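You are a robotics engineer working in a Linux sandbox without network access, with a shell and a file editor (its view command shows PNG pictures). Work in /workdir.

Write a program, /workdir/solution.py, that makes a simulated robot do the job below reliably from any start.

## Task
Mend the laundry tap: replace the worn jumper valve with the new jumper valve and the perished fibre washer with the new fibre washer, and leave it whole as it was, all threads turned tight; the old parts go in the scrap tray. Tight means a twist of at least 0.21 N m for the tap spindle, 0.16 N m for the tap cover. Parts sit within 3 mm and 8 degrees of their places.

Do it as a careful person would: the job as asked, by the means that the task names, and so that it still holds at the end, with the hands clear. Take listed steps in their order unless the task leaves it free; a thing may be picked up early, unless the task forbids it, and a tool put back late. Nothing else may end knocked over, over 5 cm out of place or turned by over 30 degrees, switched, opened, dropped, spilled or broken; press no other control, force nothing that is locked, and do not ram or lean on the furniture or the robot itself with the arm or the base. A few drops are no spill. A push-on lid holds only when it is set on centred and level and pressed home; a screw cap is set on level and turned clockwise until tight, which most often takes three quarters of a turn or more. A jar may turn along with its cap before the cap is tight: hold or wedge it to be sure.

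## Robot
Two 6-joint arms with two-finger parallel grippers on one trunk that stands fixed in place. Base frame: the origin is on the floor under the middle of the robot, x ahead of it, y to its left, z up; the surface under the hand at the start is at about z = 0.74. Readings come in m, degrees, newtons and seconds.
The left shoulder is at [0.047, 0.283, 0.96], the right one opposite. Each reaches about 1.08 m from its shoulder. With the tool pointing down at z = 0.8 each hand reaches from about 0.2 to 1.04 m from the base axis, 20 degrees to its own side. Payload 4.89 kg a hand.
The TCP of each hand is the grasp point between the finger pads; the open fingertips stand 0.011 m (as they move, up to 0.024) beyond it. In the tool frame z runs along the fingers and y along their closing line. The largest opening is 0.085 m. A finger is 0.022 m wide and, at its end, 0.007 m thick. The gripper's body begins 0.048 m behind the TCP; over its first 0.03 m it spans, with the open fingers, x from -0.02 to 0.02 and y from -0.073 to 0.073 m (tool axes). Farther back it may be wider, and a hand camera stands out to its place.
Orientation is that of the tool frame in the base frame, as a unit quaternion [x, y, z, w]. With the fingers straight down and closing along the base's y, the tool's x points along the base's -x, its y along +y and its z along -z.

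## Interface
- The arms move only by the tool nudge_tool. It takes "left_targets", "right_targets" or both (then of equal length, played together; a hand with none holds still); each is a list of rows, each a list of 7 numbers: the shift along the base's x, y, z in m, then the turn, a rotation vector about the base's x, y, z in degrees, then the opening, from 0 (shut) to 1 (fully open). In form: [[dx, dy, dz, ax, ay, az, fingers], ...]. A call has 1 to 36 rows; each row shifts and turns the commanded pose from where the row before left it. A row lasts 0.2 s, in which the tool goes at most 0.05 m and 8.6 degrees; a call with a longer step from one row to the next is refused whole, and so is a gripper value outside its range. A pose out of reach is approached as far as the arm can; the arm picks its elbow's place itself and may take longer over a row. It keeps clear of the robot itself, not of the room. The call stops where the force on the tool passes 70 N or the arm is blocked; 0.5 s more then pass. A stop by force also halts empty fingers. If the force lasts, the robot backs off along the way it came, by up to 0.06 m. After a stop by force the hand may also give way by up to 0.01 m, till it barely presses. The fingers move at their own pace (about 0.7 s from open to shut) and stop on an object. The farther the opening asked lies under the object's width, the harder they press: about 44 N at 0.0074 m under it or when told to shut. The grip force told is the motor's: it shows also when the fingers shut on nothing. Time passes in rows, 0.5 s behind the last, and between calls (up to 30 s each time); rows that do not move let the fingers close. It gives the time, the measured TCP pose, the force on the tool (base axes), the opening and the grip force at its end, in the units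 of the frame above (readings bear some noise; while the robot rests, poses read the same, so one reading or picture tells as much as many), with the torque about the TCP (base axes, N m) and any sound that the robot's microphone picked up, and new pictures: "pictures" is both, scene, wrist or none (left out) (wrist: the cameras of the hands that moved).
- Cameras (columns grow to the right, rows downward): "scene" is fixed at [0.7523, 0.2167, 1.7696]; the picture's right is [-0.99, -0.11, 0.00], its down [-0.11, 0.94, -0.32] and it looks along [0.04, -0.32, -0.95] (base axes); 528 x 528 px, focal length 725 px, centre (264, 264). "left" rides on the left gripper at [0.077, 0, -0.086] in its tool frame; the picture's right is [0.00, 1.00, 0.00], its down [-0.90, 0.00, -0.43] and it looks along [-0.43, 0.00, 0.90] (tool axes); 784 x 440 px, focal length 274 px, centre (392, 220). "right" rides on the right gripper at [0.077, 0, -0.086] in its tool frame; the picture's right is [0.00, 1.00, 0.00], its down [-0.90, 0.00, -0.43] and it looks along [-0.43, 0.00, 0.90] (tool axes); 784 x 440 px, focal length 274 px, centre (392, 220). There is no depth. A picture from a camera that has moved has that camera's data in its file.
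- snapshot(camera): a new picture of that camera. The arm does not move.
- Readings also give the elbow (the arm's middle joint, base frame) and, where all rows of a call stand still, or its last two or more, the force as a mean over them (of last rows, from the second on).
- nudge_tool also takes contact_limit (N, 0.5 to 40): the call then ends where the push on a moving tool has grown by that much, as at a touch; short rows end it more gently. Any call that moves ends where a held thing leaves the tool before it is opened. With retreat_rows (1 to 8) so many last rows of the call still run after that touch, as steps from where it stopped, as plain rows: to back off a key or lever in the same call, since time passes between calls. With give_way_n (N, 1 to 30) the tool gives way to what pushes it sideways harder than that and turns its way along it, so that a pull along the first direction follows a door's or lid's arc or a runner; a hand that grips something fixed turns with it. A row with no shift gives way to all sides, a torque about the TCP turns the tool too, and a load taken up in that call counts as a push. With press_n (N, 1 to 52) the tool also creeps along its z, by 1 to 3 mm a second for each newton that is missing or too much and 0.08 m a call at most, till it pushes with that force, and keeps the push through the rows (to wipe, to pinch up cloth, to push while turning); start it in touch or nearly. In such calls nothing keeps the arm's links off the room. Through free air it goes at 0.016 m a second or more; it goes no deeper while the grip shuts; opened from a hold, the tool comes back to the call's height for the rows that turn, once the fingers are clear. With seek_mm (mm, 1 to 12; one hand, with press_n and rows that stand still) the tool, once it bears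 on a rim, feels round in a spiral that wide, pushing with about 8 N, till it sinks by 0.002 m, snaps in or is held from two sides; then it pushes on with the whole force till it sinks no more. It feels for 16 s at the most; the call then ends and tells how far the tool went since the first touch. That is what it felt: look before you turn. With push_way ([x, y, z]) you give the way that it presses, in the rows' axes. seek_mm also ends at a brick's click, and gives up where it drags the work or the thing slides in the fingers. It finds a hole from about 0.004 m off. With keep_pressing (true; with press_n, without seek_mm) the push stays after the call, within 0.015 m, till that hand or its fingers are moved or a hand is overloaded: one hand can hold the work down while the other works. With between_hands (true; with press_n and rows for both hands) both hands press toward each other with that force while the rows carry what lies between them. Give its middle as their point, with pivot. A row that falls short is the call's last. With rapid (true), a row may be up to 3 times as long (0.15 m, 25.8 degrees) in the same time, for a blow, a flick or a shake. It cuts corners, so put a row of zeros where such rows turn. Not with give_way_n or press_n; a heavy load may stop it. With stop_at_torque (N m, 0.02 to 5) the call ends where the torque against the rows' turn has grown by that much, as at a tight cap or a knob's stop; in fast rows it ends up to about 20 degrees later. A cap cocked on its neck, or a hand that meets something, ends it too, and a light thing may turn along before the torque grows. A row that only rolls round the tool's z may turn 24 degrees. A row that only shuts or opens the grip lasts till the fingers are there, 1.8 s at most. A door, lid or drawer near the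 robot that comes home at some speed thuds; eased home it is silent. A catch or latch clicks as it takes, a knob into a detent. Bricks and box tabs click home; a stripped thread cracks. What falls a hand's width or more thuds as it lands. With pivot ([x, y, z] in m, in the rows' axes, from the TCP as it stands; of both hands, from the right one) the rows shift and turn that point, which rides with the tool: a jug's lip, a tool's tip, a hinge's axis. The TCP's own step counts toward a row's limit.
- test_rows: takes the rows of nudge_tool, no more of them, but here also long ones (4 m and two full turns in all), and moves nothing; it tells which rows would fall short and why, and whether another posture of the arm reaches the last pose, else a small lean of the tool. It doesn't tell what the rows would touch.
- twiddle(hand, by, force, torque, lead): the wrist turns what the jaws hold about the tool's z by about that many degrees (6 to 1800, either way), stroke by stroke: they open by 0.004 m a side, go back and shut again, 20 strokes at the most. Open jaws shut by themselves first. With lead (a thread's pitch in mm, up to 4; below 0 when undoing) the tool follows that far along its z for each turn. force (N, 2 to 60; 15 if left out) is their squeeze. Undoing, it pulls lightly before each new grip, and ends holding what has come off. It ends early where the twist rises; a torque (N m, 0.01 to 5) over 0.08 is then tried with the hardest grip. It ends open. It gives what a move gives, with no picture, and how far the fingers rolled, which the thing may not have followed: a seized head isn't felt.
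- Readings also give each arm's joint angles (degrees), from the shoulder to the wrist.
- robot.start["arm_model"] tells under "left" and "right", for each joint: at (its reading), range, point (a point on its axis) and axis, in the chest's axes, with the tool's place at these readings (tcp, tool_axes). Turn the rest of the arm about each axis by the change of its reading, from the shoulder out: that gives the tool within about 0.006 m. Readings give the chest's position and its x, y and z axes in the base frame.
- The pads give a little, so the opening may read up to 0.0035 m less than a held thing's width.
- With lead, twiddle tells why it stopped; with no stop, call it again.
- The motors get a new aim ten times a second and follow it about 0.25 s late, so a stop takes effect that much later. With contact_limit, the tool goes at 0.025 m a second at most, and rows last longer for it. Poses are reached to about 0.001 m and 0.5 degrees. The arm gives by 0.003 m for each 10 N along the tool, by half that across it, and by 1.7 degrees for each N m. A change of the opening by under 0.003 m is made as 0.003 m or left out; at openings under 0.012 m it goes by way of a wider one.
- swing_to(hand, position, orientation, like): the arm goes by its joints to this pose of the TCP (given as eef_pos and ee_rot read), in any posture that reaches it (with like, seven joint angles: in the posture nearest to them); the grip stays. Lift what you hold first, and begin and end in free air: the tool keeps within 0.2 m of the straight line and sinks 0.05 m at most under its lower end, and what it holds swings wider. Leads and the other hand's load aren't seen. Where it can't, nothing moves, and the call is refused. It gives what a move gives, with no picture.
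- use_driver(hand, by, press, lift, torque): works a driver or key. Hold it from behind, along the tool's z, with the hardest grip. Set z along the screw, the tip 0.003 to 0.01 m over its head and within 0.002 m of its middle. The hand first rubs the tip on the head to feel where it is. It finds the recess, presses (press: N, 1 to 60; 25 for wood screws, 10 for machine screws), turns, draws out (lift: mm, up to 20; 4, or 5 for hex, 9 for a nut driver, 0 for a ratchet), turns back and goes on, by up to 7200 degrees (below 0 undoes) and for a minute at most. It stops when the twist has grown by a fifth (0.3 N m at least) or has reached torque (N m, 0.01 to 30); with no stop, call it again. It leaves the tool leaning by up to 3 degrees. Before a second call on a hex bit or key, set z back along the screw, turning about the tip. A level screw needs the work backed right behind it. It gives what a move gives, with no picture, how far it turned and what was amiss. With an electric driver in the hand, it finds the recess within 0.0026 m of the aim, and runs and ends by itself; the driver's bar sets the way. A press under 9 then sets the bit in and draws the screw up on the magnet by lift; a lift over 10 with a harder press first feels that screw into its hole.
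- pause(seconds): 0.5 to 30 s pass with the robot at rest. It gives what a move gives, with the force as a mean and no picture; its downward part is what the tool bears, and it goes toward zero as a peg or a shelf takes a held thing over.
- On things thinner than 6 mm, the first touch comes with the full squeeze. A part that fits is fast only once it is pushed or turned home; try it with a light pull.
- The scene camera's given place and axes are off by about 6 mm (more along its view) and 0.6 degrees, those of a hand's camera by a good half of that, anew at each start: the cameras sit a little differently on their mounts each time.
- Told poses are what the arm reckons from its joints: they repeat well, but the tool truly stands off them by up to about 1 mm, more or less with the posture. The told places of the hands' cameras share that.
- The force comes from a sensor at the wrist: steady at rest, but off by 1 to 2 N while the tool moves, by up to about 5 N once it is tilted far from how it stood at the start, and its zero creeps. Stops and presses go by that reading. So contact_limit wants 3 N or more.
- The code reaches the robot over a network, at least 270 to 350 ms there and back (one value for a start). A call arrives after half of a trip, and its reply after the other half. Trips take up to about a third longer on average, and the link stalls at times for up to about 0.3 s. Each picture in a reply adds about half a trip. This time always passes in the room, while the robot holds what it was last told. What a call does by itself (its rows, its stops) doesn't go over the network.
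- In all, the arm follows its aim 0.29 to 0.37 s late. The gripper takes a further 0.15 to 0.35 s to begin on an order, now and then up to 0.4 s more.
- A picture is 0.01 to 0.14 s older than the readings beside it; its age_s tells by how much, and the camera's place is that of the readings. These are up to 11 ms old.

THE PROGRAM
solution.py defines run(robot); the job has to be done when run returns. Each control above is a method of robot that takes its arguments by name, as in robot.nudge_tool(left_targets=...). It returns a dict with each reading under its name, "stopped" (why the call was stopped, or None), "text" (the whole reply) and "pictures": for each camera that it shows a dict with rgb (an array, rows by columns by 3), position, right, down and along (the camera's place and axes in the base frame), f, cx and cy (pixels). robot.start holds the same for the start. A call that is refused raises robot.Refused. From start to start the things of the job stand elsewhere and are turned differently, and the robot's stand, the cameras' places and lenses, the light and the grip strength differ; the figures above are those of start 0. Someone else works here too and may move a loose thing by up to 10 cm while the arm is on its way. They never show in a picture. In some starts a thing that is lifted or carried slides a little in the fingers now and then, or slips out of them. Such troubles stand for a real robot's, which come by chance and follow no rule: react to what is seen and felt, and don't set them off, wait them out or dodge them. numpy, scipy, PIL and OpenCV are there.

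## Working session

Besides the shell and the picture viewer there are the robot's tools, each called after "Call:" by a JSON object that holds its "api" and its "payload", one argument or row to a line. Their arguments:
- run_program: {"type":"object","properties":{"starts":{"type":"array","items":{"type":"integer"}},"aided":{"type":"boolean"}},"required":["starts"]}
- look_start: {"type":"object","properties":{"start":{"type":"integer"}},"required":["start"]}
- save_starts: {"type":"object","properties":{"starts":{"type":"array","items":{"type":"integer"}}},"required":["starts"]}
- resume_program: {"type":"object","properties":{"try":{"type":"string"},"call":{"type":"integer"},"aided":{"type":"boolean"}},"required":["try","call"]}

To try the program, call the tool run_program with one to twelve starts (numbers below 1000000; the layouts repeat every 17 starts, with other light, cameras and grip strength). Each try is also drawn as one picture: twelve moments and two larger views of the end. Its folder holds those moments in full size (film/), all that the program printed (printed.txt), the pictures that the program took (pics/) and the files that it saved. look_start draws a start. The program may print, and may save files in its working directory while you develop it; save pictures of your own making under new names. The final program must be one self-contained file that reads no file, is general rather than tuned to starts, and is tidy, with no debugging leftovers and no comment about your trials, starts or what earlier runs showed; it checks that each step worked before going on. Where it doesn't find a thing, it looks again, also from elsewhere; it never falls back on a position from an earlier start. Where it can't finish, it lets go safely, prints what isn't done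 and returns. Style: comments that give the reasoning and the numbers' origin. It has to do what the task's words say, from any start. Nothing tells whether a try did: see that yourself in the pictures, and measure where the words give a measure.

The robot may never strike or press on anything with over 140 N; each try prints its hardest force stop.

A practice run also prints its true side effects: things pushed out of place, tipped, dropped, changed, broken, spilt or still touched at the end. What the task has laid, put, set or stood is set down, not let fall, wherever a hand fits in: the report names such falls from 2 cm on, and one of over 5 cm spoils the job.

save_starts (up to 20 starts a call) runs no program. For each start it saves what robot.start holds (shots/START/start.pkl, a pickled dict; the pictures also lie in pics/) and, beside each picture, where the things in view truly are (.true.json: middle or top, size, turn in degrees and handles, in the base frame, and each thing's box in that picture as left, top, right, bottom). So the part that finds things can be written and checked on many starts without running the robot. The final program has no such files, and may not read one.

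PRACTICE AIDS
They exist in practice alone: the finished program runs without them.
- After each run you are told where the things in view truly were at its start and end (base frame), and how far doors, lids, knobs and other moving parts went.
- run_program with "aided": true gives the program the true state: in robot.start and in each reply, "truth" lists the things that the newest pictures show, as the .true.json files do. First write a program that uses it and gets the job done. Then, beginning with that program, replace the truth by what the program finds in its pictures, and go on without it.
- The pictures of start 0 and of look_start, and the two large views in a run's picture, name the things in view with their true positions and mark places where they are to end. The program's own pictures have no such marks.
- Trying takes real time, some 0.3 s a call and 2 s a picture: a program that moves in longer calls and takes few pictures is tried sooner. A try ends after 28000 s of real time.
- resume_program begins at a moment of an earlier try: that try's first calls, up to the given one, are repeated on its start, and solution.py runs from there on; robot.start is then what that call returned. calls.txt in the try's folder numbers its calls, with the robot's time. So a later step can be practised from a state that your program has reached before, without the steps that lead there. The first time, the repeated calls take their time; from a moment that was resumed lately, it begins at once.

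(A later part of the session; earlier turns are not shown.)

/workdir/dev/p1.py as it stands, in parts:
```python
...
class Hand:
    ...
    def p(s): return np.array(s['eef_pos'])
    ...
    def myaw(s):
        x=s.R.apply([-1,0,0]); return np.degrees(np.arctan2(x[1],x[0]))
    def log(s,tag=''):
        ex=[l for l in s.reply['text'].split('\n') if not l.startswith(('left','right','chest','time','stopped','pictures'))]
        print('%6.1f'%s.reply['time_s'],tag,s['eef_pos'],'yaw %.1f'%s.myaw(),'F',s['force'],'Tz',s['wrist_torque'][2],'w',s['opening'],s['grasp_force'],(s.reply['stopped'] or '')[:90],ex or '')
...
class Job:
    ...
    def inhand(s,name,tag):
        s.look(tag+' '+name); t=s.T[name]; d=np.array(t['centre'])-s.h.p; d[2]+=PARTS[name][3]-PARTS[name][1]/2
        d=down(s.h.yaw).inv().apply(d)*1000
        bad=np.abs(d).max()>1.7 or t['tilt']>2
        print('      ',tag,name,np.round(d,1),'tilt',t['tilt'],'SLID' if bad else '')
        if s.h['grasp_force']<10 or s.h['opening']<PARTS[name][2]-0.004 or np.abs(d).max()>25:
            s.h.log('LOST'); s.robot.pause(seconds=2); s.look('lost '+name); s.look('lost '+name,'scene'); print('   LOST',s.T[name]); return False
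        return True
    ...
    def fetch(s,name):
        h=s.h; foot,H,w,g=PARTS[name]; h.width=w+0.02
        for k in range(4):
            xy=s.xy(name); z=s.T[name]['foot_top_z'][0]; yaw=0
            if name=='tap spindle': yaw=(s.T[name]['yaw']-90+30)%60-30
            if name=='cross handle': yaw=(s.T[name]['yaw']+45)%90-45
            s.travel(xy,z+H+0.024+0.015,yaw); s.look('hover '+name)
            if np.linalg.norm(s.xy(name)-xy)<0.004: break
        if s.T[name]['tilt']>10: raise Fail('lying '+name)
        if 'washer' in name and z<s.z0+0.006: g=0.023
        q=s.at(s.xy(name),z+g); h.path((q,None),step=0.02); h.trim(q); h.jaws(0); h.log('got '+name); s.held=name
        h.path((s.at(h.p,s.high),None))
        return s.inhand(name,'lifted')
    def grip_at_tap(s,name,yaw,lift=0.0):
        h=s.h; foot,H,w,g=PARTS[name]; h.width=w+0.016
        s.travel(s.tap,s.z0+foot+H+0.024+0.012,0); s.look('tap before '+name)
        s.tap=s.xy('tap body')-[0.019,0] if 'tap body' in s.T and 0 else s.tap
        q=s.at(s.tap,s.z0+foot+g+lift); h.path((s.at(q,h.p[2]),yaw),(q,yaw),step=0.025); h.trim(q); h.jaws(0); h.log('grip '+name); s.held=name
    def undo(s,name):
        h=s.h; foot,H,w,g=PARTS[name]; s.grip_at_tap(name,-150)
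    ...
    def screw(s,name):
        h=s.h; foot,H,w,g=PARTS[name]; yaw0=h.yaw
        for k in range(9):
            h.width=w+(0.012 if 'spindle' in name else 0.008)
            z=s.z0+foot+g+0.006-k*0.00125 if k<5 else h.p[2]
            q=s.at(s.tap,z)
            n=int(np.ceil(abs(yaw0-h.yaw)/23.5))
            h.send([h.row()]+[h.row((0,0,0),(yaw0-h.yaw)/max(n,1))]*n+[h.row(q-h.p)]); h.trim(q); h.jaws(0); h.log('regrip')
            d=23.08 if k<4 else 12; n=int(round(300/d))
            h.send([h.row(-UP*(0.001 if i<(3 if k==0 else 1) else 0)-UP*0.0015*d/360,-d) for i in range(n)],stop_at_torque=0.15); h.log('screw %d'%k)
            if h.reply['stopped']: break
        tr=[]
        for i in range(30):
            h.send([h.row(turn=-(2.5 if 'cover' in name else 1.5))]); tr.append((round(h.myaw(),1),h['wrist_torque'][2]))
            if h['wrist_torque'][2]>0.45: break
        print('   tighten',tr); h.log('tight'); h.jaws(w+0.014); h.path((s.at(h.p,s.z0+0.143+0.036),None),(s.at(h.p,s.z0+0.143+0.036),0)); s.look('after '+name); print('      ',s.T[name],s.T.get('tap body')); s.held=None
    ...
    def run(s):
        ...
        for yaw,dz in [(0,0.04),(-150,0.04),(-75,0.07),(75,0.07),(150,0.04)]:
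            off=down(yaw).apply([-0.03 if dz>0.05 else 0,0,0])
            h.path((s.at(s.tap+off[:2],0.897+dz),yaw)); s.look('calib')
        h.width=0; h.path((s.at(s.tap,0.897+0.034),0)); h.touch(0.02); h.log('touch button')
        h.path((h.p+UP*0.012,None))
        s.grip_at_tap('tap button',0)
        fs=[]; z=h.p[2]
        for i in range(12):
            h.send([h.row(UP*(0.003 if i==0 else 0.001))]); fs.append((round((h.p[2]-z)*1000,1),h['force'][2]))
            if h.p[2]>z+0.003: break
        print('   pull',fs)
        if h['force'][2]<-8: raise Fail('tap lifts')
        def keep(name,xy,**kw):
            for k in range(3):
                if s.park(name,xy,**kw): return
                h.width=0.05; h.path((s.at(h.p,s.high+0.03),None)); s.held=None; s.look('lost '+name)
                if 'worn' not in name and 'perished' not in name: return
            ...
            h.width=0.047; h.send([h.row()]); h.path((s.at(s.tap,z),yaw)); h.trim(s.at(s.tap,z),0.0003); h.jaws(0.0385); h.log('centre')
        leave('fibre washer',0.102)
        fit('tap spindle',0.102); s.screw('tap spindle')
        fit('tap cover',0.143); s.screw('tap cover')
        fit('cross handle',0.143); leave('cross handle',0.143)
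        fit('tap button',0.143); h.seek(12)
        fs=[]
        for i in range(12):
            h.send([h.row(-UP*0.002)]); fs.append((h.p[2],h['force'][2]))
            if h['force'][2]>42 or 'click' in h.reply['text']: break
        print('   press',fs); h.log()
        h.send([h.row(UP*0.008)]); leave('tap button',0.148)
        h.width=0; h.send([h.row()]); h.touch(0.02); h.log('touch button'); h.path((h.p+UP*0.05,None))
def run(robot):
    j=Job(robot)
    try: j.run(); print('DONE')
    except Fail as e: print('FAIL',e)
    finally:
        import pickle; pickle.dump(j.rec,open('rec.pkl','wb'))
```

```bash
cd /workdir; cat runs/023_start106/printed.txt | cut -c1-260
```

```text
  27.5 touch button [0.8196, -0.1683, 0.9199] yaw 0.1 F [-0.1, 0.1, 1.6] Tz 0.01 w 0.0 25.8 stopped in row 5 (right hand): the force on the tool changed by as much as was asked; the  
  37.6 grip tap button [0.8202, -0.1677, 0.9111] yaw 0.1 F [-0.5, -1.6, 0.3] Tz -0.01 w 0.018 35.7  
   pull [(np.float64(0.0), -4.6), (np.float64(0.0), -8.4), (np.float64(0.0), -11.3), (np.float64(0.0), -14.7), (np.float64(6.6), 0.2)]
   spot tap button [-0.12 -0.01] 0.033
       lifted tap button [ 0.  -0.6  0.1] tilt 0 
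       arrived tap button [-0.1  0.   0.2] tilt 0 
  50.1 set tap button [0.7, -0.1779, 0.7747] yaw 0.1 F [-0.7, 0.6, 1.5] Tz 0.0 w 0.018 35.6 stopped in row 4 (right hand): the force on the tool changed by as much as was asked; the  
       {'name': 'tap button', 'centre': [0.7, -0.178, 0.755], 'size': [0.018, 0.018, 0.012], 'yaw': -180.0, 'tilt': 0, 'foot_top_z': [0.749, 0.761]}
  60.8 grip cross handle [0.82, -0.1682, 0.8863] yaw -0.5 F [-0.1, 0.2, 0.3] Tz 0.02 w 0.058 35.1  
   spot cross handle [-0.2  -0.03] 0.031
       lifted cross handle [-0.2  0.1  0.2] tilt 0 
       arrived cross handle [-0.1  0.   0.3] tilt 0 
  68.2 set cross handle [0.62, -0.1979, 0.7701] yaw -0.5 F [0.1, 0.5, 0.2] Tz 0.02 w 0.058 35.9 stopped in row 4 (right hand): the force on the tool changed by as much as was asked; the  
       {'name': 'cross handle', 'centre': [0.62, -0.198, 0.759], 'size': [0.058, 0.058, 0.02], 'yaw': -180.0, 'tilt': 0, 'foot_top_z': [0.749, 0.769]}
  80.1 grip tap cover [0.8197, -0.1674, 0.8501] yaw -149.8 F [-0.5, 0.6, 0.2] Tz -0.01 w 0.0519 35.5  
  84.1 undo 0 [0.8196, -0.1678, 0.8513] yaw 150.1 F [-0.1, 1.0, -5.5] Tz -0.03 w 0.0519 35.5  
  94.7 undo 1 [0.8199, -0.1678, 0.8526] yaw 150.3 F [-0.3, 1.4, -5.8] Tz -0.05 w 0.0519 35.0  
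 105.8 undo 2 [0.8198, -0.168, 0.8537] yaw 150.1 F [0.0, 1.8, -5.3] Tz -0.04 w 0.0519 35.1  
 116.1 undo 3 [0.8201, -0.168, 0.8546] yaw 150.0 F [-0.5, 1.2, -5.5] Tz -0.05 w 0.0519 35.1  
 126.6 undo 4 [0.82, -0.1681, 0.8575] yaw 150.3 F [-0.3, 0.3, -0.9] Tz 0.0 w 0.0519 35.5  
 127.8 pull [0.8199, -0.168, 0.86] yaw 150.2 F [-0.2, 0.1, -1.0] Tz 0.0 w 0.0519 34.9  
   spot tap cover [-0.13  0.07] 0.031
       lifted tap cover [ 0.1 -0.   0.3] tilt 0 
       arrived tap cover [-1.3 -0.4 -0.4] tilt 1 
 136.1 set tap cover [0.6897, -0.0977, 0.7837] yaw 0.0 F [-0.5, 0.5, 0.3] Tz 0.01 w 0.0519 35.7 stopped in row 4 (right hand): the force on the tool changed by as much as was asked; the  
       {'name': 'tap cover', 'centre': [0.691, -0.098, 0.772], 'size': [0.052, 0.052, 0.046], 'yaw': 90.0, 'tilt': 0, 'foot_top_z': [0.749, 0.795]}
 151.9 grip tap spindle [0.8202, -0.1673, 0.8591] yaw -150.1 F [-2.0, 2.1, -0.1] Tz -0.04 w 0.0284 35.7  
 155.8 undo 0 [0.8205, -0.1683, 0.8604] yaw 150.0 F [-2.9, -0.3, -4.8] Tz -0.04 w 0.0284 35.5  
 167.2 undo 1 [0.8198, -0.1677, 0.8609] yaw 150.1 F [-0.7, 0.9, -6.0] Tz -0.05 w 0.0284 35.7  
 177.1 undo 2 [0.8198, -0.1677, 0.8624] yaw 149.8 F [-1.1, 0.8, -6.0] Tz -0.03 w 0.0284 35.7  
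 186.9 undo 3 [0.8194, -0.1677, 0.8639] yaw 149.7 F [-1.3, 0.4, -6.2] Tz -0.04 w 0.0284 36.0  
 200.2 undo 4 [0.8198, -0.1677, 0.8663] yaw 149.9 F [-0.4, 0.5, -1.3] Tz 0.0 w 0.0284 35.6  
 201.4 pull [0.8199, -0.1677, 0.8694] yaw 149.8 F [-0.7, 0.4, -1.2] Tz -0.01 w 0.0284 35.3  
   spot tap spindle [-0.29 -0.02] 0.029
       lifted tap spindle [ 0.4  0.3 -1.3] tilt 0 
       arrived tap spindle [-0.7 -0.6 -0.4] tilt 0 
 210.0 set tap spindle [0.5303, -0.1885, 0.7841] yaw 0.2 F [0.2, 0.6, -0.1] Tz 0.0 w 0.0284 35.4 stopped in row 4 (right hand): the force on the tool changed by as much as was asked; the  
       {'name': 'tap spindle', 'centre': [0.531, -0.189, 0.783], 'size': [0.029, 0.033, 0.068], 'yaw': 90.0, 'tilt': 0, 'foot_top_z': [0.749, 0.817]}
 224.3 grip worn jumper valve [0.8197, -0.1677, 0.8594] yaw -0.5 F [-0.1, 0.4, 0.2] Tz 0.01 w 0.0064 34.5  
       lifted worn jumper valve [-0.1 -0.5  0.1] tilt 0 
       arrived worn jumper valve [-0.9  0.2  0.4] tilt 0 
 231.5 set worn jumper valve [0.6667, -0.307, 0.7974] yaw -0.5 F [-0.1, 0.4, 0.9] Tz 0.01 w 0.0064 34.3 stopped in row 4 (right hand): the force on the tool changed by as much as was asked; the  
       {'name': 'worn jumper valve', 'centre': [0.667, -0.307, 0.771], 'size': [0.018, 0.018, 0.036], 'yaw': -180.0, 'tilt': 0, 'foot_top_z': [0.753, 0.789]}
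 245.9 grip perished fibre washer [0.8199, -0.1676, 0.8476] yaw 0.2 F [0.2, 0.3, 1.1] Tz 0.01 w 0.0377 35.9  
       lifted perished fibre washer [-0.7 -0.4 -0.7] tilt 0 
       arrived perished fibre washer [-0.6 -0.5  0.2] tilt 0 
 253.2 set perished fibre washer [0.717, -0.3055, 0.7751] yaw 1.8 F [-0.7, 0.5, 1.7] Tz 0.0 w 0.0377 36.1 stopped in row 4 (right hand): the force on the tool changed by as much as was asked; the  
       {'name': 'perished fibre washer', 'centre': [0.717, -0.306, 0.754], 'size': [0.038, 0.038, 0.003], 'yaw': -178.0, 'tilt': 0, 'foot_top_z': [0.753, 0.756]}
 266.8 got jumper valve [0.8424, -0.2609, 0.7933] yaw 0.3 F [-0.5, 0.4, 0.6] Tz -0.01 w 0.0064 34.4  
       lifted jumper valve [ 0.3  0.1 -0.2] tilt 0 
       arrived jumper valve [ 0.8 -0.3 -0. ] tilt 0 
 274.6 in -0.0001 [0.8198, -0.1678, 0.8594] yaw 0.3 F [-0.2, 0.6, 1.3] Tz 0.02 w 0.0064 34.1 stopped in row 7 (right hand): the force on the tool changed by as much as was asked; the  
       {'name': 'jumper valve', 'centre': [0.819, -0.168, 0.833], 'size': [0.018, 0.018, 0.036], 'yaw': 50.0, 'tilt': 0, 'foot_top_z': [0.815, 0.851]}
 285.9 got fibre washer [0.5549, -0.1179, 0.7773] yaw -0.2 F [-0.3, 0.5, 0.8] Tz 0.01 w 0.0377 36.0  
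       lifted fibre washer [-0.3  0.1 -2.1] tilt 1 SLID
       arrived fibre washer [ 0.1 -0.8 -2.2] tilt 1 SLID
 296.9 in -0.0017 [0.8204, -0.1679, 0.846] yaw -0.2 F [0.0, 0.5, 0.8] Tz 0.01 w 0.0368 33.8 stopped in row 8 (right hand): the force on the tool changed by as much as was asked; the  
 305.5 centre [0.8203, -0.168, 0.848] yaw 90.0 F [-0.8, 0.1, 0.7] Tz 0.01 w 0.0383 0.0  
 314.2 centre [0.8193, -0.1676, 0.8479] yaw 0.2 F [0.0, 0.2, -0.1] Tz 0.01 w 0.0383 0.0  
       {'name': 'fibre washer', 'centre': [0.821, -0.169, 0.831], 'size': [0.038, 0.038, 0.003], 'yaw': -170.0, 'tilt': 0, 'foot_top_z': [0.83, 0.833]}
 325.1 got tap spindle [0.5307, -0.189, 0.7846] yaw 0.2 F [-0.2, 0.2, 0.9] Tz 0.01 w 0.0284 35.3  
       lifted tap spindle [0.2 0.  0.4] tilt 0 
       arrived tap spindle [ 0.8 -0.6 -0. ] tilt 0 
 338.0 in -0.0003 [0.8195, -0.1677, 0.8652] yaw 150.0 F [0.2, 0.6, -3.1] Tz 0.01 w 0.0284 35.7 stopped in row 8 (right hand): the force on the tool changed by as much as was asked; the  
 344.9 regrip [0.8199, -0.1684, 0.8654] yaw 150.0 F [-0.7, 0.7, 0.2] Tz -0.01 w 0.0284 35.9  
 348.9 screw 0 [0.8199, -0.1677, 0.8641] yaw -150.3 F [-1.1, 2.5, 5.5] Tz 0.04 w 0.0284 35.7  
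 356.5 regrip [0.8201, -0.168, 0.8646] yaw 150.0 F [-0.7, -0.1, 0.2] Tz -0.02 w 0.0284 35.9  
 360.1 screw 1 [0.82, -0.1676, 0.8631] yaw -150.1 F [-0.4, 2.9, 3.1] Tz 0.03 w 0.0284 35.9  
 367.3 regrip [0.8199, -0.1682, 0.8625] yaw 150.2 F [-0.1, 0.7, 0.5] Tz -0.02 w 0.0287 35.5  
 371.3 screw 2 [0.82, -0.1677, 0.8612] yaw -150.2 F [-0.3, 1.4, 2.7] Tz 0.04 w 0.0287 35.1  
 378.3 regrip [0.8197, -0.1681, 0.8624] yaw 150.2 F [-0.4, -0.8, 0.4] Tz -0.01 w 0.0284 36.1  
 381.9 screw 3 [0.8197, -0.1677, 0.861] yaw -150.1 F [0.4, -0.4, 2.7] Tz 0.03 w 0.0284 35.5  
 390.0 regrip [0.8197, -0.168, 0.8606] yaw 150.0 F [-0.9, -0.2, 0.4] Tz -0.02 w 0.0284 35.7  
 396.7 screw 4 [0.8196, -0.1677, 0.8597] yaw -106.8 F [1.2, 0.9, 0.5] Tz -0.27 w 0.0284 35.4 stopped in row 23 (right hand): the torque grew by the amount asked; the commanded pose is 
   tighten [(np.float64(-107.0), 0.27), (np.float64(-108.6), 0.43), (np.float64(-109.8), 0.5)]
 400.1 tight [0.8196, -0.1677, 0.8597] yaw -109.8 F [-0.7, 0.1, 1.2] Tz 0.5 w 0.0284 35.8  
       {'name': 'tap spindle', 'centre': [0.82, -0.168, 0.858], 'size': [0.029, 0.033, 0.068], 'yaw': -140.0, 'tilt': 0, 'foot_top_z': [0.824, 0.892]} {'name': 'tap body', 'centre': [0.839, -0.168, 0.79], 'size': [0.188, 0.11, 0.083], 'yaw': -180.0, 'tilt': 0,
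 412.5 got tap cover [0.691, -0.0979, 0.784] yaw 0.9 F [-0.3, 0.3, 0.5] Tz 0.01 w 0.0519 36.0  
       lifted tap cover [0.4 0.1 0.2] tilt 0 
       arrived tap cover [ 1.3 -0.   0. ] tilt 0 
 427.0 in 0.0047 [0.8209, -0.1684, 0.8607] yaw 150.9 F [0.1, 0.7, 1.0] Tz 0.02 w 0.0519 35.6 stopped in row 20 (right hand): the force on the tool changed by as much as was asked; the 
 435.1 seek [0.8189, -0.1673, 0.8562] yaw 150.3 F [-1.4, 0.0, 0.9] Tz 0.02 w 0.0519 35.0 stopped in row 1 (right hand): it sank and bears again, or is held from two sides; the com ['the right tool went since the first touch: [-0.002, 0.001, -0.0044]']
 439.1 regrip [0.8203, -0.1682, 0.8556] yaw 150.3 F [-0.6, 0.1, 0.3] Tz 0.0 w 0.0519 35.1  
 442.6 screw 0 [0.8203, -0.1677, 0.8541] yaw -149.9 F [-1.3, -0.9, 5.7] Tz 0.05 w 0.0519 35.9  
 453.0 regrip [0.8201, -0.1681, 0.8553] yaw 150.2 F [-0.5, 0.8, -0.1] Tz 0.0 w 0.0519 35.7  
 456.5 screw 1 [0.8201, -0.1675, 0.854] yaw -150.0 F [-0.7, 2.1, 4.1] Tz 0.04 w 0.0519 35.5  
 466.7 regrip [0.8202, -0.168, 0.8535] yaw 150.5 F [-0.1, 0.4, -0.1] Tz 0.0 w 0.0519 34.9  
 470.3 screw 2 [0.8202, -0.1676, 0.8521] yaw -149.8 F [-0.6, 3.3, 2.5] Tz 0.04 w 0.0519 35.7  
 480.2 regrip [0.8197, -0.1682, 0.8523] yaw 150.3 F [-0.4, 0.1, -0.1] Tz 0.0 w 0.0519 35.9  
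 484.2 screw 3 [0.8198, -0.1678, 0.8513] yaw -150.2 F [-0.4, 0.1, 3.0] Tz 0.02 w 0.0519 36.1  
 494.5 regrip [0.8201, -0.168, 0.8513] yaw 150.2 F [-0.1, 0.8, -0.1] Tz 0.0 w 0.0516 36.0  
 499.5 screw 4 [0.8198, -0.1673, 0.8504] yaw -69.6 F [0.2, 0.4, 1.0] Tz -0.14 w 0.0516 35.6 stopped in row 19 (right hand): the torque grew by the amount asked; the commanded pose is 
   tighten [(np.float64(-71.0), 0.2), (np.float64(-73.7), 0.2), (np.float64(-76.1), 0.24), (np.float64(-78.8), 0.27), (np.float64(-81.0), 0.28), (np.float64(-83.7), 0.3), (np.float64(-86.2), 0.32), (np.float64(-88.4), 0.58)]
 508.6 tight [0.8199, -0.1673, 0.8503] yaw -88.4 F [0.3, 0.1, 0.6] Tz 0.58 w 0.0516 35.9  
       {'name': 'tap cover', 'centre': [0.82, -0.168, 0.838], 'size': [0.052, 0.052, 0.046], 'yaw': -122.0, 'tilt': 0, 'foot_top_z': [0.815, 0.861]} {'name': 'tap body', 'centre': [0.839, -0.168, 0.79], 'size': [0.188, 0.11, 0.083], 'yaw': 180.0, 'tilt': 0, 'f
 521.7 got cross handle [0.6202, -0.1978, 0.7701] yaw 0.5 F [-0.6, 0.2, 0.4] Tz 0.03 w 0.058 35.4  
       lifted cross handle [-0.2 -0.2  0.3] tilt 0 
       arrived cross handle [-0.3 -0.2 -0.4] tilt 0 
 530.2 in -0.0004 [0.8201, -0.1677, 0.8856] yaw 0.5 F [-0.1, 0.6, 0.8] Tz 0.03 w 0.058 36.2 stopped in row 9 (right hand): the force on the tool changed by as much as was asked; the  
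       {'name': 'cross handle', 'centre': [0.82, -0.168, 0.875], 'size': [0.058, 0.058, 0.02], 'yaw': -180.0, 'tilt': 0, 'foot_top_z': [0.865, 0.885]}
 540.1 got tap button [0.7003, -0.178, 0.775] yaw 0.0 F [-0.6, 0.8, 0.7] Tz 0.02 w 0.018 36.2  
       lifted tap button [ 0.5 -0.1  0.2] tilt 0 
       arrived tap button [ 0.6 -0.4 -0.4] tilt 0 
 550.2 in 0.0058 [0.82, -0.1676, 0.9163] yaw 0.0 F [-0.4, 0.4, 0.0] Tz -0.01 w 0.0177 35.6 stopped in row 4 (right hand): the force on the tool changed by as much as was asked; the  
 556.7 seek [0.8211, -0.1675, 0.9121] yaw -0.0 F [-1.5, -0.3, 1.6] Tz 0.02 w 0.0177 35.7 stopped in row 1 (right hand): it sank and bears again, or is held from two sides; the com ['the right tool went since the first touch: [0.001, 0.0002, 0.0001]']
   press [(np.float64(0.9121), 4.0), (np.float64(0.912), 7.6), (np.float64(0.912), 11.3), (np.float64(0.9119), 15.0), (np.float64(0.9118), 18.6), (np.float64(0.9118), 22.1), (np.float64(0.9108), 24.1), (np.float64(0.9098), 26.9), (np.float64(0.9085), 27.4), (n
 570.5  [0.8215, -0.1675, 0.908] yaw 0.0 F [-6.4, -1.5, 35.9] Tz 0.01 w 0.0177 35.8  
       {'name': 'tap button', 'centre': [0.821, -0.168, 0.891], 'size': [0.018, 0.018, 0.012], 'yaw': -158.0, 'tilt': 0, 'foot_top_z': [0.885, 0.897]}
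 578.9 touch button [0.8217, -0.1676, 0.9201] yaw -0.0 F [-0.8, 0.7, 1.1] Tz 0.01 w 0.0 25.9 stopped in row 3 (right hand): the force on the tool changed by as much as was asked; the  
DONE
```

```bash
cd /workdir; ls runs/023_start106 runs/023_start106/pics | head -30; diff dev/p1.py solution.py && echo same
```

```text
runs/023_start106:
calls.txt
film
film.png
pics
printed.txt
rec.pkl
solution.py

runs/023_start106/pics:
000_left.json
000_left.png
000_right.json
000_right.png
000_scene.json
000_scene.png
001_scene.json
001_scene.png
003_scene.json
003_scene.png
005_right.json
005_right.png
008_right.json
008_right.png
010_right.json
010_right.png
013_right.json
013_right.png
015_right.json
015_right.png
same
```

View /workdir/runs/023_start106/film.png

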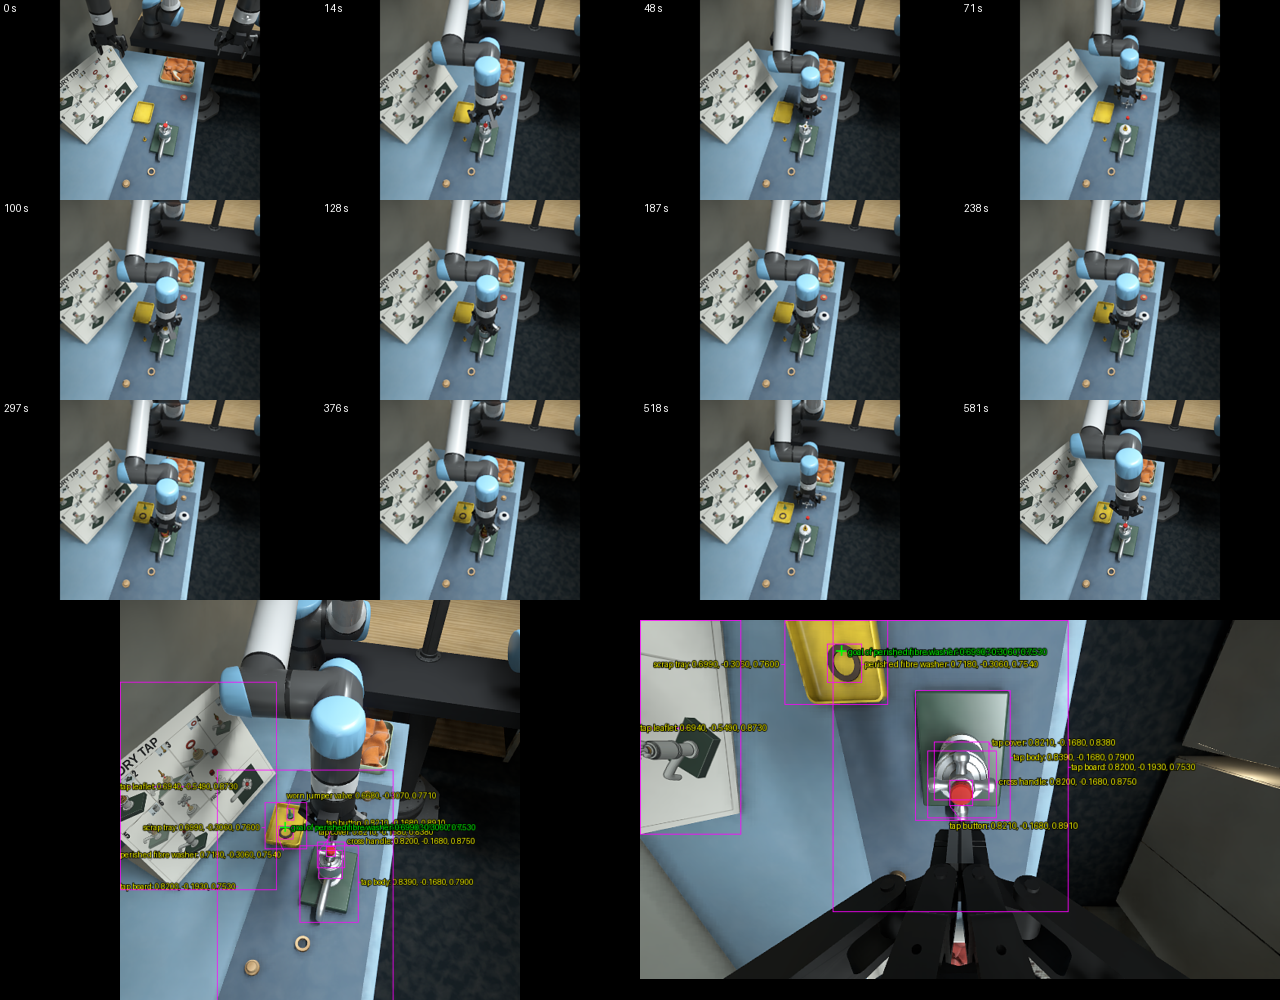

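```bash
cd /workdir; python - <<'EOF'
s=open('dev/p1.py').read()
s=s.replace("fs.append((round((h.p[2]-z)*1000,1),h['force'][2]))","fs.append((round(float(h.p[2]-z)*1000,1),h['force'][2]))")
s=s.replace("tr.append((round(h.myaw(),1),h['wrist_torque'][2]))","tr.append((round(float(h.myaw()),1),h['wrist_torque'][2]))")
s=s.replace("fs.append((h.p[2],h['force'][2]))","fs.append((float(h.p[2]),h['force'][2]))")
s=s.replace("h.log('got '+name); s.held=name\n","h.log('got '+name); s.held=name; s.inhand(name,'gripped')\n")
s=s.replace("h.log('grip '+name); s.held=name\n","h.log('grip '+name); s.held=name; s.inhand(name,'gripped')\n")
s=s.replace("    try: j.run(); print('DONE')\n    except Fail as e: print('FAIL',e)\n","    try: j.run(); print('DONE')\n    except Fail as e: print('FAIL',e)\n")
s=s.replace("        import pickle; pickle.dump(j.rec,open('rec.pkl','wb'))","        import pickle; pickle.dump(j.rec,open('rec.pkl','wb'))\n        sys.stdout.close(); sys.stdout=so; print(open('log.txt').read()[-100:])")
s=s.replace("    j=Job(robot)\n","    import sys; so=sys.stdout; sys.stdout=open('log.txt','w',buffering=1)\n    j=Job(robot)\n")
open('dev/p1.py','w').write(s)
EOF
cp dev/p1.py solution.py; tail -12 solution.py
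```

```text
            if h['force'][2]>42 or 'click' in h.reply['text']: break
        print('   press',fs); h.log()
        h.send([h.row(UP*0.008)]); leave('tap button',0.148)
        h.width=0; h.send([h.row()]); h.touch(0.02); h.log('touch button'); h.path((h.p+UP*0.05,None))
def run(robot):
    import sys; so=sys.stdout; sys.stdout=open('log.txt','w',buffering=1)
    j=Job(robot)
    try: j.run(); print('DONE')
    except Fail as e: print('FAIL',e)
    finally:
        import pickle; pickle.dump(j.rec,open('rec.pkl','wb'))
        sys.stdout.close(); sys.stdout=so; print(open('log.txt').read()[-100:])
```

Call:
{"api": "run_program", "payload": {
  "starts": [107,108,109,110,112,113,114,115,116,118,119,120],
  "aided": true
}}

```text
start 107: the program ran to its end; ended at 607 s after 345 calls; force stops 0; side effects: none; picture: runs/024_start107/film.png
truly, at the start (base frame, m): jumper valve middle [0.666, -0.131, 0.767], turned -4.0 degrees; fibre washer middle [0.555, -0.068, 0.76], turned -180.0 degrees; cross handle middle [0.82, -0.118, 0.875], turned -180.0 degrees; tap cover middle [0.82, -0.118, 0.838], turned 180.0 degrees; tap button middle [0.82, -0.118, 0.891], turned -180.0 degrees; tap scrap top [0.645, -0.246, 0.753], turned 117.0 degrees; scrap tray middle [0.645, -0.246, 0.76], turned 117.0 degrees; tap leaflet middle [0.825, -0.443, 0.873], turned 176.0 degrees; apricot towel middle [0.364, -0.12, 0.759], its own corners [[0.454, -0.034, 0.747], [0.271, -0.038, 0.747], [0.283, -0.215, 0.792], [0.456, -0.222, 0.747]], 30% lying open; towel basket middle [0.365, -0.128, 0.757], turned -180.0 degrees
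truly, at the end (base frame, m): jumper valve middle [0.821, -0.119, 0.833], turned -5.0 degrees; fibre washer middle [0.821, -0.118, 0.831], turned 165.0 degrees; cross handle middle [0.82, -0.118, 0.875], turned -180.0 degrees; tap cover middle [0.82, -0.118, 0.838], turned -122.0 degrees; tap button middle [0.82, -0.118, 0.891], turned -180.0 degrees; worn jumper valve middle [0.616, -0.261, 0.771], turned -162.0 degrees; perished fibre washer middle [0.661, -0.238, 0.754], turned -153.0 degrees; tap scrap top [0.645, -0.246, 0.753], turned 117.0 degrees; tap body middle [0.839, -0.118, 0.79], turned 180.0 degrees; tap board middle [0.82, -0.143, 0.753], turned 180.0 degrees; scrap tray middle [0.645, -0.246, 0.76], turned 117.0 degrees; tap leaflet middle [0.825, -0.443, 0.873], turned 176.0 degrees
.9 stopped in row 3 (right hand): the force on the tool changed by as much as was asked; the  
DONE

start 108: the program ran to its end; ended at 567 s after 309 calls; force stops 0; side effects: none; picture: runs/024_start108/film.png
truly, at the start (base frame, m): jumper valve middle [0.845, -0.26, 0.767], turned -13.0 degrees; fibre washer middle [0.555, -0.118, 0.76], turned -180.0 degrees; cross handle middle [0.82, -0.168, 0.875], turned -180.0 degrees; tap cover middle [0.82, -0.168, 0.838], turned 180.0 degrees; tap button middle [0.82, -0.168, 0.891], turned -180.0 degrees; tap scrap top [0.603, -0.268, 0.753], turned 31.0 degrees; tap leaflet middle [0.809, -0.512, 0.873], turned 172.0 degrees; apricot towel middle [0.364, -0.17, 0.759], its own corners [[0.454, -0.084, 0.747], [0.271, -0.088, 0.747], [0.283, -0.265, 0.792], [0.456, -0.272, 0.747]], 30% lying open; scrap tray middle [0.603, -0.268, 0.76], turned 31.0 degrees
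truly, at the end (base frame, m): fibre washer middle [0.82, -0.167, 0.831], turned 180.0 degrees; cross handle middle [0.821, -0.168, 0.875], turned -180.0 degrees; tap spindle middle [0.82, -0.168, 0.858], turned -126.0 degrees; tap cover middle [0.82, -0.168, 0.838], turned -123.0 degrees; tap button middle [0.82, -0.168, 0.891], turned 180.0 degrees; tap scrap top [0.603, -0.268, 0.753], turned 31.0 degrees; tap body middle [0.839, -0.168, 0.79], turned 180.0 degrees; tap board middle [0.82, -0.193, 0.753], turned 180.0 degrees; scrap tray middle [0.603, -0.268, 0.76], turned 31.0 degrees; tap leaflet middle [0.809, -0.512, 0.873], turned 172.0 degrees
.1 stopped in row 3 (right hand): the force on the tool changed by as much as was asked; the  
DONE

start 109: the program ran to its end; ended at 622 s after 337 calls; force stops 0; side effects: none; picture: runs/024_start109/film.png
truly, at the start (base frame, m): jumper valve middle [0.567, -0.299, 0.767], turned -126.0 degrees; fibre washer middle [0.555, -0.168, 0.76], turned -180.0 degrees; cross handle middle [0.82, -0.218, 0.875], turned -180.0 degrees; tap spindle middle [0.82, -0.218, 0.858], turned -180.0 degrees; tap cover middle [0.82, -0.218, 0.838], turned 180.0 degrees; tap button middle [0.82, -0.218, 0.891], turned -180.0 degrees; tap scrap top [0.654, -0.24, 0.753], turned -7.0 degrees; tap leaflet middle [0.779, -0.597, 0.873], turned -166.0 degrees
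truly, at the end (base frame, m): jumper valve middle [0.82, -0.218, 0.833], turned -133.0 degrees; fibre washer middle [0.82, -0.218, 0.831], turned -166.0 degrees; cross handle middle [0.821, -0.217, 0.875], turned -180.0 degrees; tap spindle middle [0.82, -0.218, 0.858], turned -126.0 degrees; tap cover middle [0.82, -0.218, 0.838], turned -124.0 degrees; tap button middle [0.82, -0.218, 0.891], turned -180.0 degrees; worn jumper valve middle [0.658, -0.208, 0.771], turned 180.0 degrees; perished fibre washer middle [0.652, -0.257, 0.754], turned -97.0 degrees; tap scrap top [0.654, -0.24, 0.753], turned -7.0 degrees; tap body middle [0.839, -0.218, 0.79], turned 180.0 degrees; tap board middle [0.82, -0.243, 0.753], turned 180.0 degrees; scrap tray middle [0.654, -0.24, 0.76], turned -7.0 degrees; tap leaflet middle [0.779, -0.597, 0.873], turned -166.0 degrees
.4 stopped in row 3 (right hand): the force on the tool changed by as much as was asked; the  
DONE

start 110: the program ran to its end; ended at 603 s after 320 calls; force stops 0; side effects: none; picture: runs/024_start110/film.png
truly, at the start (base frame, m): jumper valve middle [0.774, -0.243, 0.767], turned -109.0 degrees; fibre washer middle [0.555, -0.068, 0.76], turned -180.0 degrees; cross handle middle [0.82, -0.118, 0.875], turned -180.0 degrees; tap cover middle [0.82, -0.118, 0.838], turned 180.0 degrees; tap button middle [0.82, -0.118, 0.891], turned -180.0 degrees; tap scrap top [0.613, -0.231, 0.753], turned 91.0 degrees; scrap tray middle [0.613, -0.231, 0.76], turned 91.0 degrees; apricot towel middle [0.364, -0.12, 0.759], its own corners [[0.454, -0.034, 0.747], [0.271, -0.038, 0.747], [0.283, -0.215, 0.792], [0.456, -0.222, 0.747]], 30% lying open; towel basket middle [0.365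, -0.128, 0.757], turned -180.0 degrees
truly, at the end (base frame, m): jumper valve middle [0.821, -0.117, 0.833], turned -107.0 degrees; fibre washer middle [0.821, -0.118, 0.831], turned -179.0 degrees; cross handle middle [0.821, -0.117, 0.875], turned -180.0 degrees; tap spindle middle [0.82, -0.118, 0.858], turned -125.0 degrees; tap cover middle [0.82, -0.118, 0.838], turned -123.0 degrees; tap button middle [0.82, -0.118, 0.891], turned -179.0 degrees; worn jumper valve middle [0.581, -0.231, 0.771], turned 180.0 degrees; perished fibre washer middle [0.632, -0.23, 0.754], turned -179.0 degrees; tap scrap top [0.613, -0.231, 0.753], turned 91.0 degrees; tap body middle [0.839, -0.118, 0.79], turned 180.0 degrees; tap board middle [0.82, -0.143, 0.753], turned 180.0 degrees; scrap tray middle [0.613, -0.231, 0.76], turned 91.0 degrees; tap leaflet middle [0.755, -0.495, 0.873], turned -166.0 degrees
.2 stopped in row 3 (right hand): the force on the tool changed by as much as was asked; the  
DONE

start 112: the program ran to its end; ended at 584 s after 345 calls; force stops 0; side effects: none; picture: runs/024_start112/film.png
truly, at the start (base frame, m): jumper valve middle [0.685, -0.264, 0.767], turned 49.0 degrees; fibre washer middle [0.555, -0.118, 0.76], turned -180.0 degrees; cross handle middle [0.82, -0.168, 0.875], turned -180.0 degrees; tap cover middle [0.82, -0.168, 0.838], turned 180.0 degrees; tap button middle [0.82, -0.168, 0.891], turned -180.0 degrees; tap scrap top [0.558, -0.248, 0.753], turned 180.0 degrees; scrap tray middle [0.558, -0.248, 0.76], turned 180.0 degrees; tap leaflet middle [0.703, -0.526, 0.873], turned -178.0 degrees
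truly, at the end (base frame, m): jumper valve middle [0.82, -0.169, 0.833], turned 49.0 degrees; fibre washer middle [0.82, -0.169, 0.831], turned 180.0 degrees; cross handle middle [0.82, -0.169, 0.875], turned -180.0 degrees; tap cover middle [0.82, -0.169, 0.838], turned -133.0 degrees; tap button middle [0.82, -0.169, 0.891], turned -159.0 degrees; worn jumper valve middle [0.559, -0.28, 0.771], turned -180.0 degrees; perished fibre washer middle [0.558, -0.231, 0.754], turned 90.0 degrees; tap scrap top [0.558, -0.248, 0.753], turned -180.0 degrees; tap body middle [0.839, -0.169, 0.79], turned 180.0 degrees; tap board middle [0.82, -0.193, 0.753], turned 180.0 degrees; scrap tray middle [0.558, -0.248, 0.76], turned -180.0 degrees; tap leaflet middle [0.703, -0.526, 0.873], turned -178.0 degrees
.6 stopped in row 3 (right hand): the force on the tool changed by as much as was asked; the  
DONE

start 113: the program ran to its end; ended at 252 s after 139 calls; force stops 0; side effects: none; picture: runs/024_start113/film.png
truly, at the start (base frame, m): jumper valve middle [0.566, -0.011, 0.767], turned -72.0 degrees; fibre washer middle [0.555, -0.068, 0.76], turned -180.0 degrees; cross handle middle [0.82, -0.118, 0.875], turned -180.0 degrees; tap cover middle [0.82, -0.118, 0.838], turned 180.0 degrees; tap button middle [0.82, -0.118, 0.891], turned -180.0 degrees; tap scrap top [0.558, -0.198, 0.753], turned 180.0 degrees; scrap tray middle [0.558, -0.198, 0.76], turned 180.0 degrees; tap leaflet middle [0.714, -0.429, 0.873], turned 172.0 degrees; apricot towel middle [0.364, -0.12, 0.759], its own corners [[0.454, -0.034, 0.747], [0.271, -0.038, 0.747], [0.283, -0.215, 0.792], [0.456, -0.222, 0.747]], 30% lying open
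truly, at the end (base frame, m): jumper valve middle [0.566, -0.011, 0.767], turned -72.0 degrees; fibre washer middle [0.555, -0.068, 0.76], turned -180.0 degrees; cross handle middle [0.781, -0.228, 0.759], turned -180.0 degrees; tap spindle middle [0.844, -0.065, 0.785], turned 74.0 degrees; tap cover middle [0.639, -0.079, 0.772], turned 90.0 degrees; tap button middle [0.7, -0.128, 0.755], turned -180.0 degrees; worn jumper valve middle [0.825, -0.113, 0.834], turned 163.0 degrees; perished fibre washer middle [0.82, -0.117, 0.831], turned 179.0 degrees; tap scrap top [0.558, -0.198, 0.753], turned -180.0 degrees; tap body middle [0.839, -0.118, 0.79], turned -180.0 degrees; tap board middle [0.82, -0.143, 0.753], turned -180.0 degrees; scrap tray middle [0.558, -0.198, 0.76], turned -180.0 degrees; tap leaflet middle [0.714, -0.429, 0.873], turned 172.0 degrees
0.018, 0.036], 'yaw': 163.0, 'tilt': 36, 'foot_top_z': [0.812, 0.856]}
FAIL lying worn jumper valve

start 114: the program ran to its end; ended at 578 s after 317 calls; force stops 0; side effects: none; picture: runs/024_start114/film.png
truly, at the start (base frame, m): jumper valve middle [0.758, -0.198, 0.767], turned -165.0 degrees; fibre washer middle [0.555, -0.068, 0.76], turned -180.0 degrees; cross handle middle [0.82, -0.118, 0.875], turned -180.0 degrees; tap cover middle [0.82, -0.118, 0.838], turned 180.0 degrees; tap button middle [0.82, -0.118, 0.891], turned -180.0 degrees; tap scrap top [0.572, -0.183, 0.753], turned -169.0 degrees; tap leaflet middle [0.719, -0.455, 0.873], turned 171.0 degrees; scrap tray middle [0.572, -0.183, 0.76], turned -169.0 degrees
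truly, at the end (base frame, m): jumper valve middle [0.821, -0.118, 0.833], turned -164.0 degrees; fibre washer middle [0.82, -0.118, 0.831], turned 179.0 degrees; cross handle middle [0.82, -0.118, 0.875], turned -180.0 degrees; tap cover middle [0.82, -0.118, 0.838], turned -120.0 degrees; tap button middle [0.82, -0.118, 0.891], turned -179.0 degrees; worn jumper valve middle [0.579, -0.214, 0.771], turned -180.0 degrees; perished fibre washer middle [0.569, -0.165, 0.754], turned 101.0 degrees; tap scrap top [0.572, -0.183, 0.753], turned -169.0 degrees; tap body middle [0.839, -0.118, 0.79], turned 180.0 degrees; tap board middle [0.82, -0.143, 0.753], turned 180.0 degrees; scrap tray middle [0.572, -0.183, 0.76], turned -169.0 degrees; tap leaflet middle [0.719, -0.455, 0.873], turned 171.0 degrees
.0 stopped in row 3 (right hand): the force on the tool changed by as much as was asked; the  
DONE

start 115: the program ran to its end; ended at 625 s after 343 calls; force stops 0; side effects: none; picture: runs/024_start115/film.png
truly, at the start (base frame, m): jumper valve middle [0.664, -0.269, 0.767], turned 139.0 degrees; fibre washer middle [0.555, -0.068, 0.76], turned -180.0 degrees; cross handle middle [0.82, -0.118, 0.875], turned -180.0 degrees; tap cover middle [0.82, -0.118, 0.838], turned 180.0 degrees; tap button middle [0.82, -0.118, 0.891], turned -180.0 degrees; tap scrap top [0.658, -0.107, 0.753], turned -89.0 degrees; tap leaflet middle [0.696, -0.467, 0.873], turned -178.0 degrees; scrap tray middle [0.658, -0.107, 0.76], turned -89.0 degrees; apricot towel middle [0.364, -0.12, 0.759], its own corners [[0.454, -0.034, 0.747], [0.271, -0.038, 0.747], [0.283, -0.215, 0.792], [0.456, -0.222, 0.747]], 30% lying open; towel basket middle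 [0.365, -0.128, 0.757], turned -180.0 degrees
truly, at the end (base frame, m): jumper valve middle [0.821, -0.117, 0.833], turned 139.0 degrees; fibre washer middle [0.82, -0.118, 0.831], turned -179.0 degrees; cross handle middle [0.821, -0.118, 0.875], turned -180.0 degrees; tap spindle middle [0.82, -0.117, 0.858], turned -125.0 degrees; tap cover middle [0.82, -0.117, 0.838], turned -121.0 degrees; tap button middle [0.82, -0.117, 0.891], turned 180.0 degrees; worn jumper valve middle [0.691, -0.106, 0.771], turned -180.0 degrees; perished fibre washer middle [0.641, -0.106, 0.754], turned -179.0 degrees; tap scrap top [0.658, -0.106, 0.753], turned -89.0 degrees; tap body middle [0.839, -0.117, 0.79], turned 180.0 degrees; tap board middle [0.82, -0.143, 0.753], turned 180.0 degrees; scrap tray middle [0.658, -0.106, 0.76], turned -89.0 degrees; tap leaflet middle [0.696, -0.467, 0.873], turned -178.0 degrees
.6 stopped in row 3 (right hand): the force on the tool changed by as much as was asked; the  
DONE

start 116: the program ran to its end; ended at 588 s after 324 calls; force stops 0; side effects: none; picture: runs/024_start116/film.png
truly, at the start (base frame, m): jumper valve middle [0.621, -0.112, 0.767], turned -74.0 degrees; fibre washer middle [0.555, -0.068, 0.76], turned -180.0 degrees; cross handle middle [0.82, -0.118, 0.875], turned -180.0 degrees; tap cover middle [0.82, -0.118, 0.838], turned 180.0 degrees; tap button middle [0.82, -0.118, 0.891], turned -180.0 degrees; tap scrap top [0.642, -0.252, 0.753], turned 81.0 degrees; scrap tray middle [0.642, -0.252, 0.76], turned 81.0 degrees; tap leaflet middle [0.756, -0.473, 0.873], turned -175.0 degrees; apricot towel middle [0.364, -0.12, 0.759], its own corners [[0.454, -0.034, 0.747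], [0.271, -0.038, 0.747], [0.283, -0.215, 0.792], [0.456, -0.222, 0.747]], 30% lying open; towel basket middle [0.365, -0.128, 0.757], turned -180.0 degrees
truly, at the end (base frame, m): jumper valve middle [0.82, -0.118, 0.833], turned -74.0 degrees; fibre washer middle [0.82, -0.119, 0.831], turned 180.0 degrees; cross handle middle [0.821, -0.118, 0.875], turned -180.0 degrees; tap spindle middle [0.82, -0.118, 0.858], turned -126.0 degrees; tap cover middle [0.82, -0.118, 0.838], turned -123.0 degrees; tap button middle [0.82, -0.118, 0.891], turned -180.0 degrees; worn jumper valve middle [0.61, -0.247, 0.771], turned 180.0 degrees; perished fibre washer middle [0.66, -0.254, 0.754], turned 171.0 degrees; tap scrap top [0.642, -0.252, 0.753], turned 81.0 degrees; tap body middle [0.839, -0.118, 0.79], turned 180.0 degrees; tap board middle [0.82, -0.143, 0.753], turned 180.0 degrees; scrap tray middle [0.642, -0.252, 0.76], turned 81.0 degrees; tap leaflet middle [0.756, -0.473, 0.873], turned -175.0 degrees
.5 stopped in row 3 (right hand): the force on the tool changed by as much as was asked; the  
DONE

start 118: the program ran to its end; ended at 595 s after 325 calls; force stops 0; side effects: none; picture: runs/024_start118/film.png
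truly, at the start (base frame, m): jumper valve middle [0.646, -0.131, 0.767], turned -80.0 degrees; fibre washer middle [0.555, -0.068, 0.76], turned -180.0 degrees; cross handle middle [0.82, -0.118, 0.875], turned -180.0 degrees; tap spindle middle [0.82, -0.118, 0.858], turned -180.0 degrees; tap cover middle [0.82, -0.118, 0.838], turned 180.0 degrees; tap button middle [0.82, -0.118, 0.891], turned -180.0 degrees; tap scrap top [0.564, -0.242, 0.753], turned -153.0 degrees; scrap tray middle [0.564, -0.242, 0.76], turned -153.0 degrees; apricot towel middle [0.364, -0.12, 0.759], its own corners [[0.454, -0.034, 0.747], [0.271, -0.038, 0.747], [0.283, -0.215, 0.792], [0.456, -0.222, 0.747]], 30% lying open; towel basket middle [0.365, -0.128, 0.757], turned -180.0 degrees
truly, at the end (base frame, m): jumper valve middle [0.821, -0.117, 0.833], turned -80.0 degrees; fibre washer middle [0.82, -0.118, 0.831], turned -179.0 degrees; cross handle middle [0.82, -0.118, 0.875], turned -180.0 degrees; tap spindle middle [0.82, -0.118, 0.858], turned -125.0 degrees; tap cover middle [0.82, -0.118, 0.838], turned -122.0 degrees; tap button middle [0.82, -0.118, 0.891], turned -179.0 degrees; worn jumper valve middle [0.579, -0.27, 0.771], turned -180.0 degrees; perished fibre washer middle [0.557, -0.226, 0.754], turned 119.0 degrees; tap scrap top [0.564, -0.242, 0.753], turned -153.0 degrees; tap body middle [0.839, -0.118, 0.79], turned 180.0 degrees; tap board middle [0.82, -0.143, 0.753], turned 180.0 degrees; tap leaflet middle [0.913, -0.4, 0.873], turned -180.0 degrees; scrap tray middle [0.564, -0.242, 0.76], turned -153.0 degrees
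.1 stopped in row 2 (right hand): the force on the tool changed by as much as was asked; the  
DONE

start 119: the program ran to its end; ended at 597 s after 343 calls; force stops 0; side effects: none; picture: runs/024_start119/film.png
truly, at the start (base frame, m): jumper valve middle [0.699, -0.196, 0.767], turned -31.0 degrees; fibre washer middle [0.555, -0.018, 0.76], turned -180.0 degrees; cross handle middle [0.82, -0.068, 0.875], turned -180.0 degrees; tap spindle middle [0.82, -0.068, 0.858], turned -180.0 degrees; tap cover middle [0.82, -0.068, 0.838], turned 180.0 degrees; tap button middle [0.82, -0.068, 0.891], turned -180.0 degrees; tap scrap top [0.593, -0.2, 0.753], turned 76.0 degrees; tap leaflet middle [0.903, -0.37, 0.873], turned 174.0 degrees; scrap tray middle [0.593, -0.2, 0.76], turned 76.0 degrees
truly, at the end (base frame, m): jumper valve middle [0.82, -0.067, 0.833], turned -32.0 degrees; fibre washer middle [0.82, -0.068, 0.831], turned -179.0 degrees; cross handle middle [0.82, -0.067, 0.875], turned -180.0 degrees; tap cover middle [0.82, -0.067, 0.838], turned -121.0 degrees; tap button middle [0.82, -0.067, 0.891], turned -180.0 degrees; perished fibre washer middle [0.61, -0.204, 0.754], turned 166.0 degrees; tap scrap top [0.593, -0.199, 0.753], turned 76.0 degrees; tap body middle [0.839, -0.067, 0.79], turned 180.0 degrees; tap board middle [0.82, -0.092, 0.753], turned 180.0 degrees; scrap tray middle [0.593, -0.199, 0.76], turned 76.0 degrees; tap leaflet middle [0.903, -0.37, 0.873], turned 174.0 degrees
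.1 stopped in row 3 (right hand): the force on the tool changed by as much as was asked; the  
DONE

start 120: the program ran to its end; ended at 262 s after 137 calls; force stops 2, the hardest at 96 N; side effects: tap spindle is still touched; picture: runs/024_start120/film.png
truly, at the start (base frame, m): jumper valve middle [0.605, -0.036, 0.767], turned -142.0 degrees; fibre washer middle [0.555, -0.068, 0.76], turned -180.0 degrees; cross handle middle [0.82, -0.118, 0.875], turned -180.0 degrees; tap cover middle [0.82, -0.118, 0.838], turned 180.0 degrees; tap button middle [0.82, -0.118, 0.891], turned -180.0 degrees; tap scrap top [0.563, -0.214, 0.753], turned 98.0 degrees; tap leaflet middle [0.794, -0.461, 0.873], turned 179.0 degrees; scrap tray middle [0.563, -0.214, 0.76], turned 98.0 degrees
truly, at the end (base frame, m): jumper valve middle [0.605, -0.036, 0.767], turned -142.0 degrees; fibre washer middle [0.555, -0.068, 0.76], turned -180.0 degrees; cross handle middle [0.78, -0.228, 0.759], turned -180.0 degrees; tap spindle middle [0.82, -0.118, 0.858], turned 175.0 degrees; tap cover middle [0.82, -0.118, 0.844], turned -87.0 degrees; tap button middle [0.7, -0.127, 0.755], turned -180.0 degrees; tap scrap top [0.563, -0.214, 0.753], turned 98.0 degrees; tap body middle [0.839, -0.118, 0.79], turned -180.0 degrees; tap board middle [0.82, -0.143, 0.753], turned -180.0 degrees; scrap tray middle [0.563, -0.214, 0.76], turned 98.0 degrees; tap leaflet middle [0.794, -0.461, 0.873], turned 179.0 degrees
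49.9 F [-1.3, -0.7, -3.2] Tz -0.01 w 0.006 43.4  ['stops so far: 2, the hardest at 96 N']
FAIL undo
```

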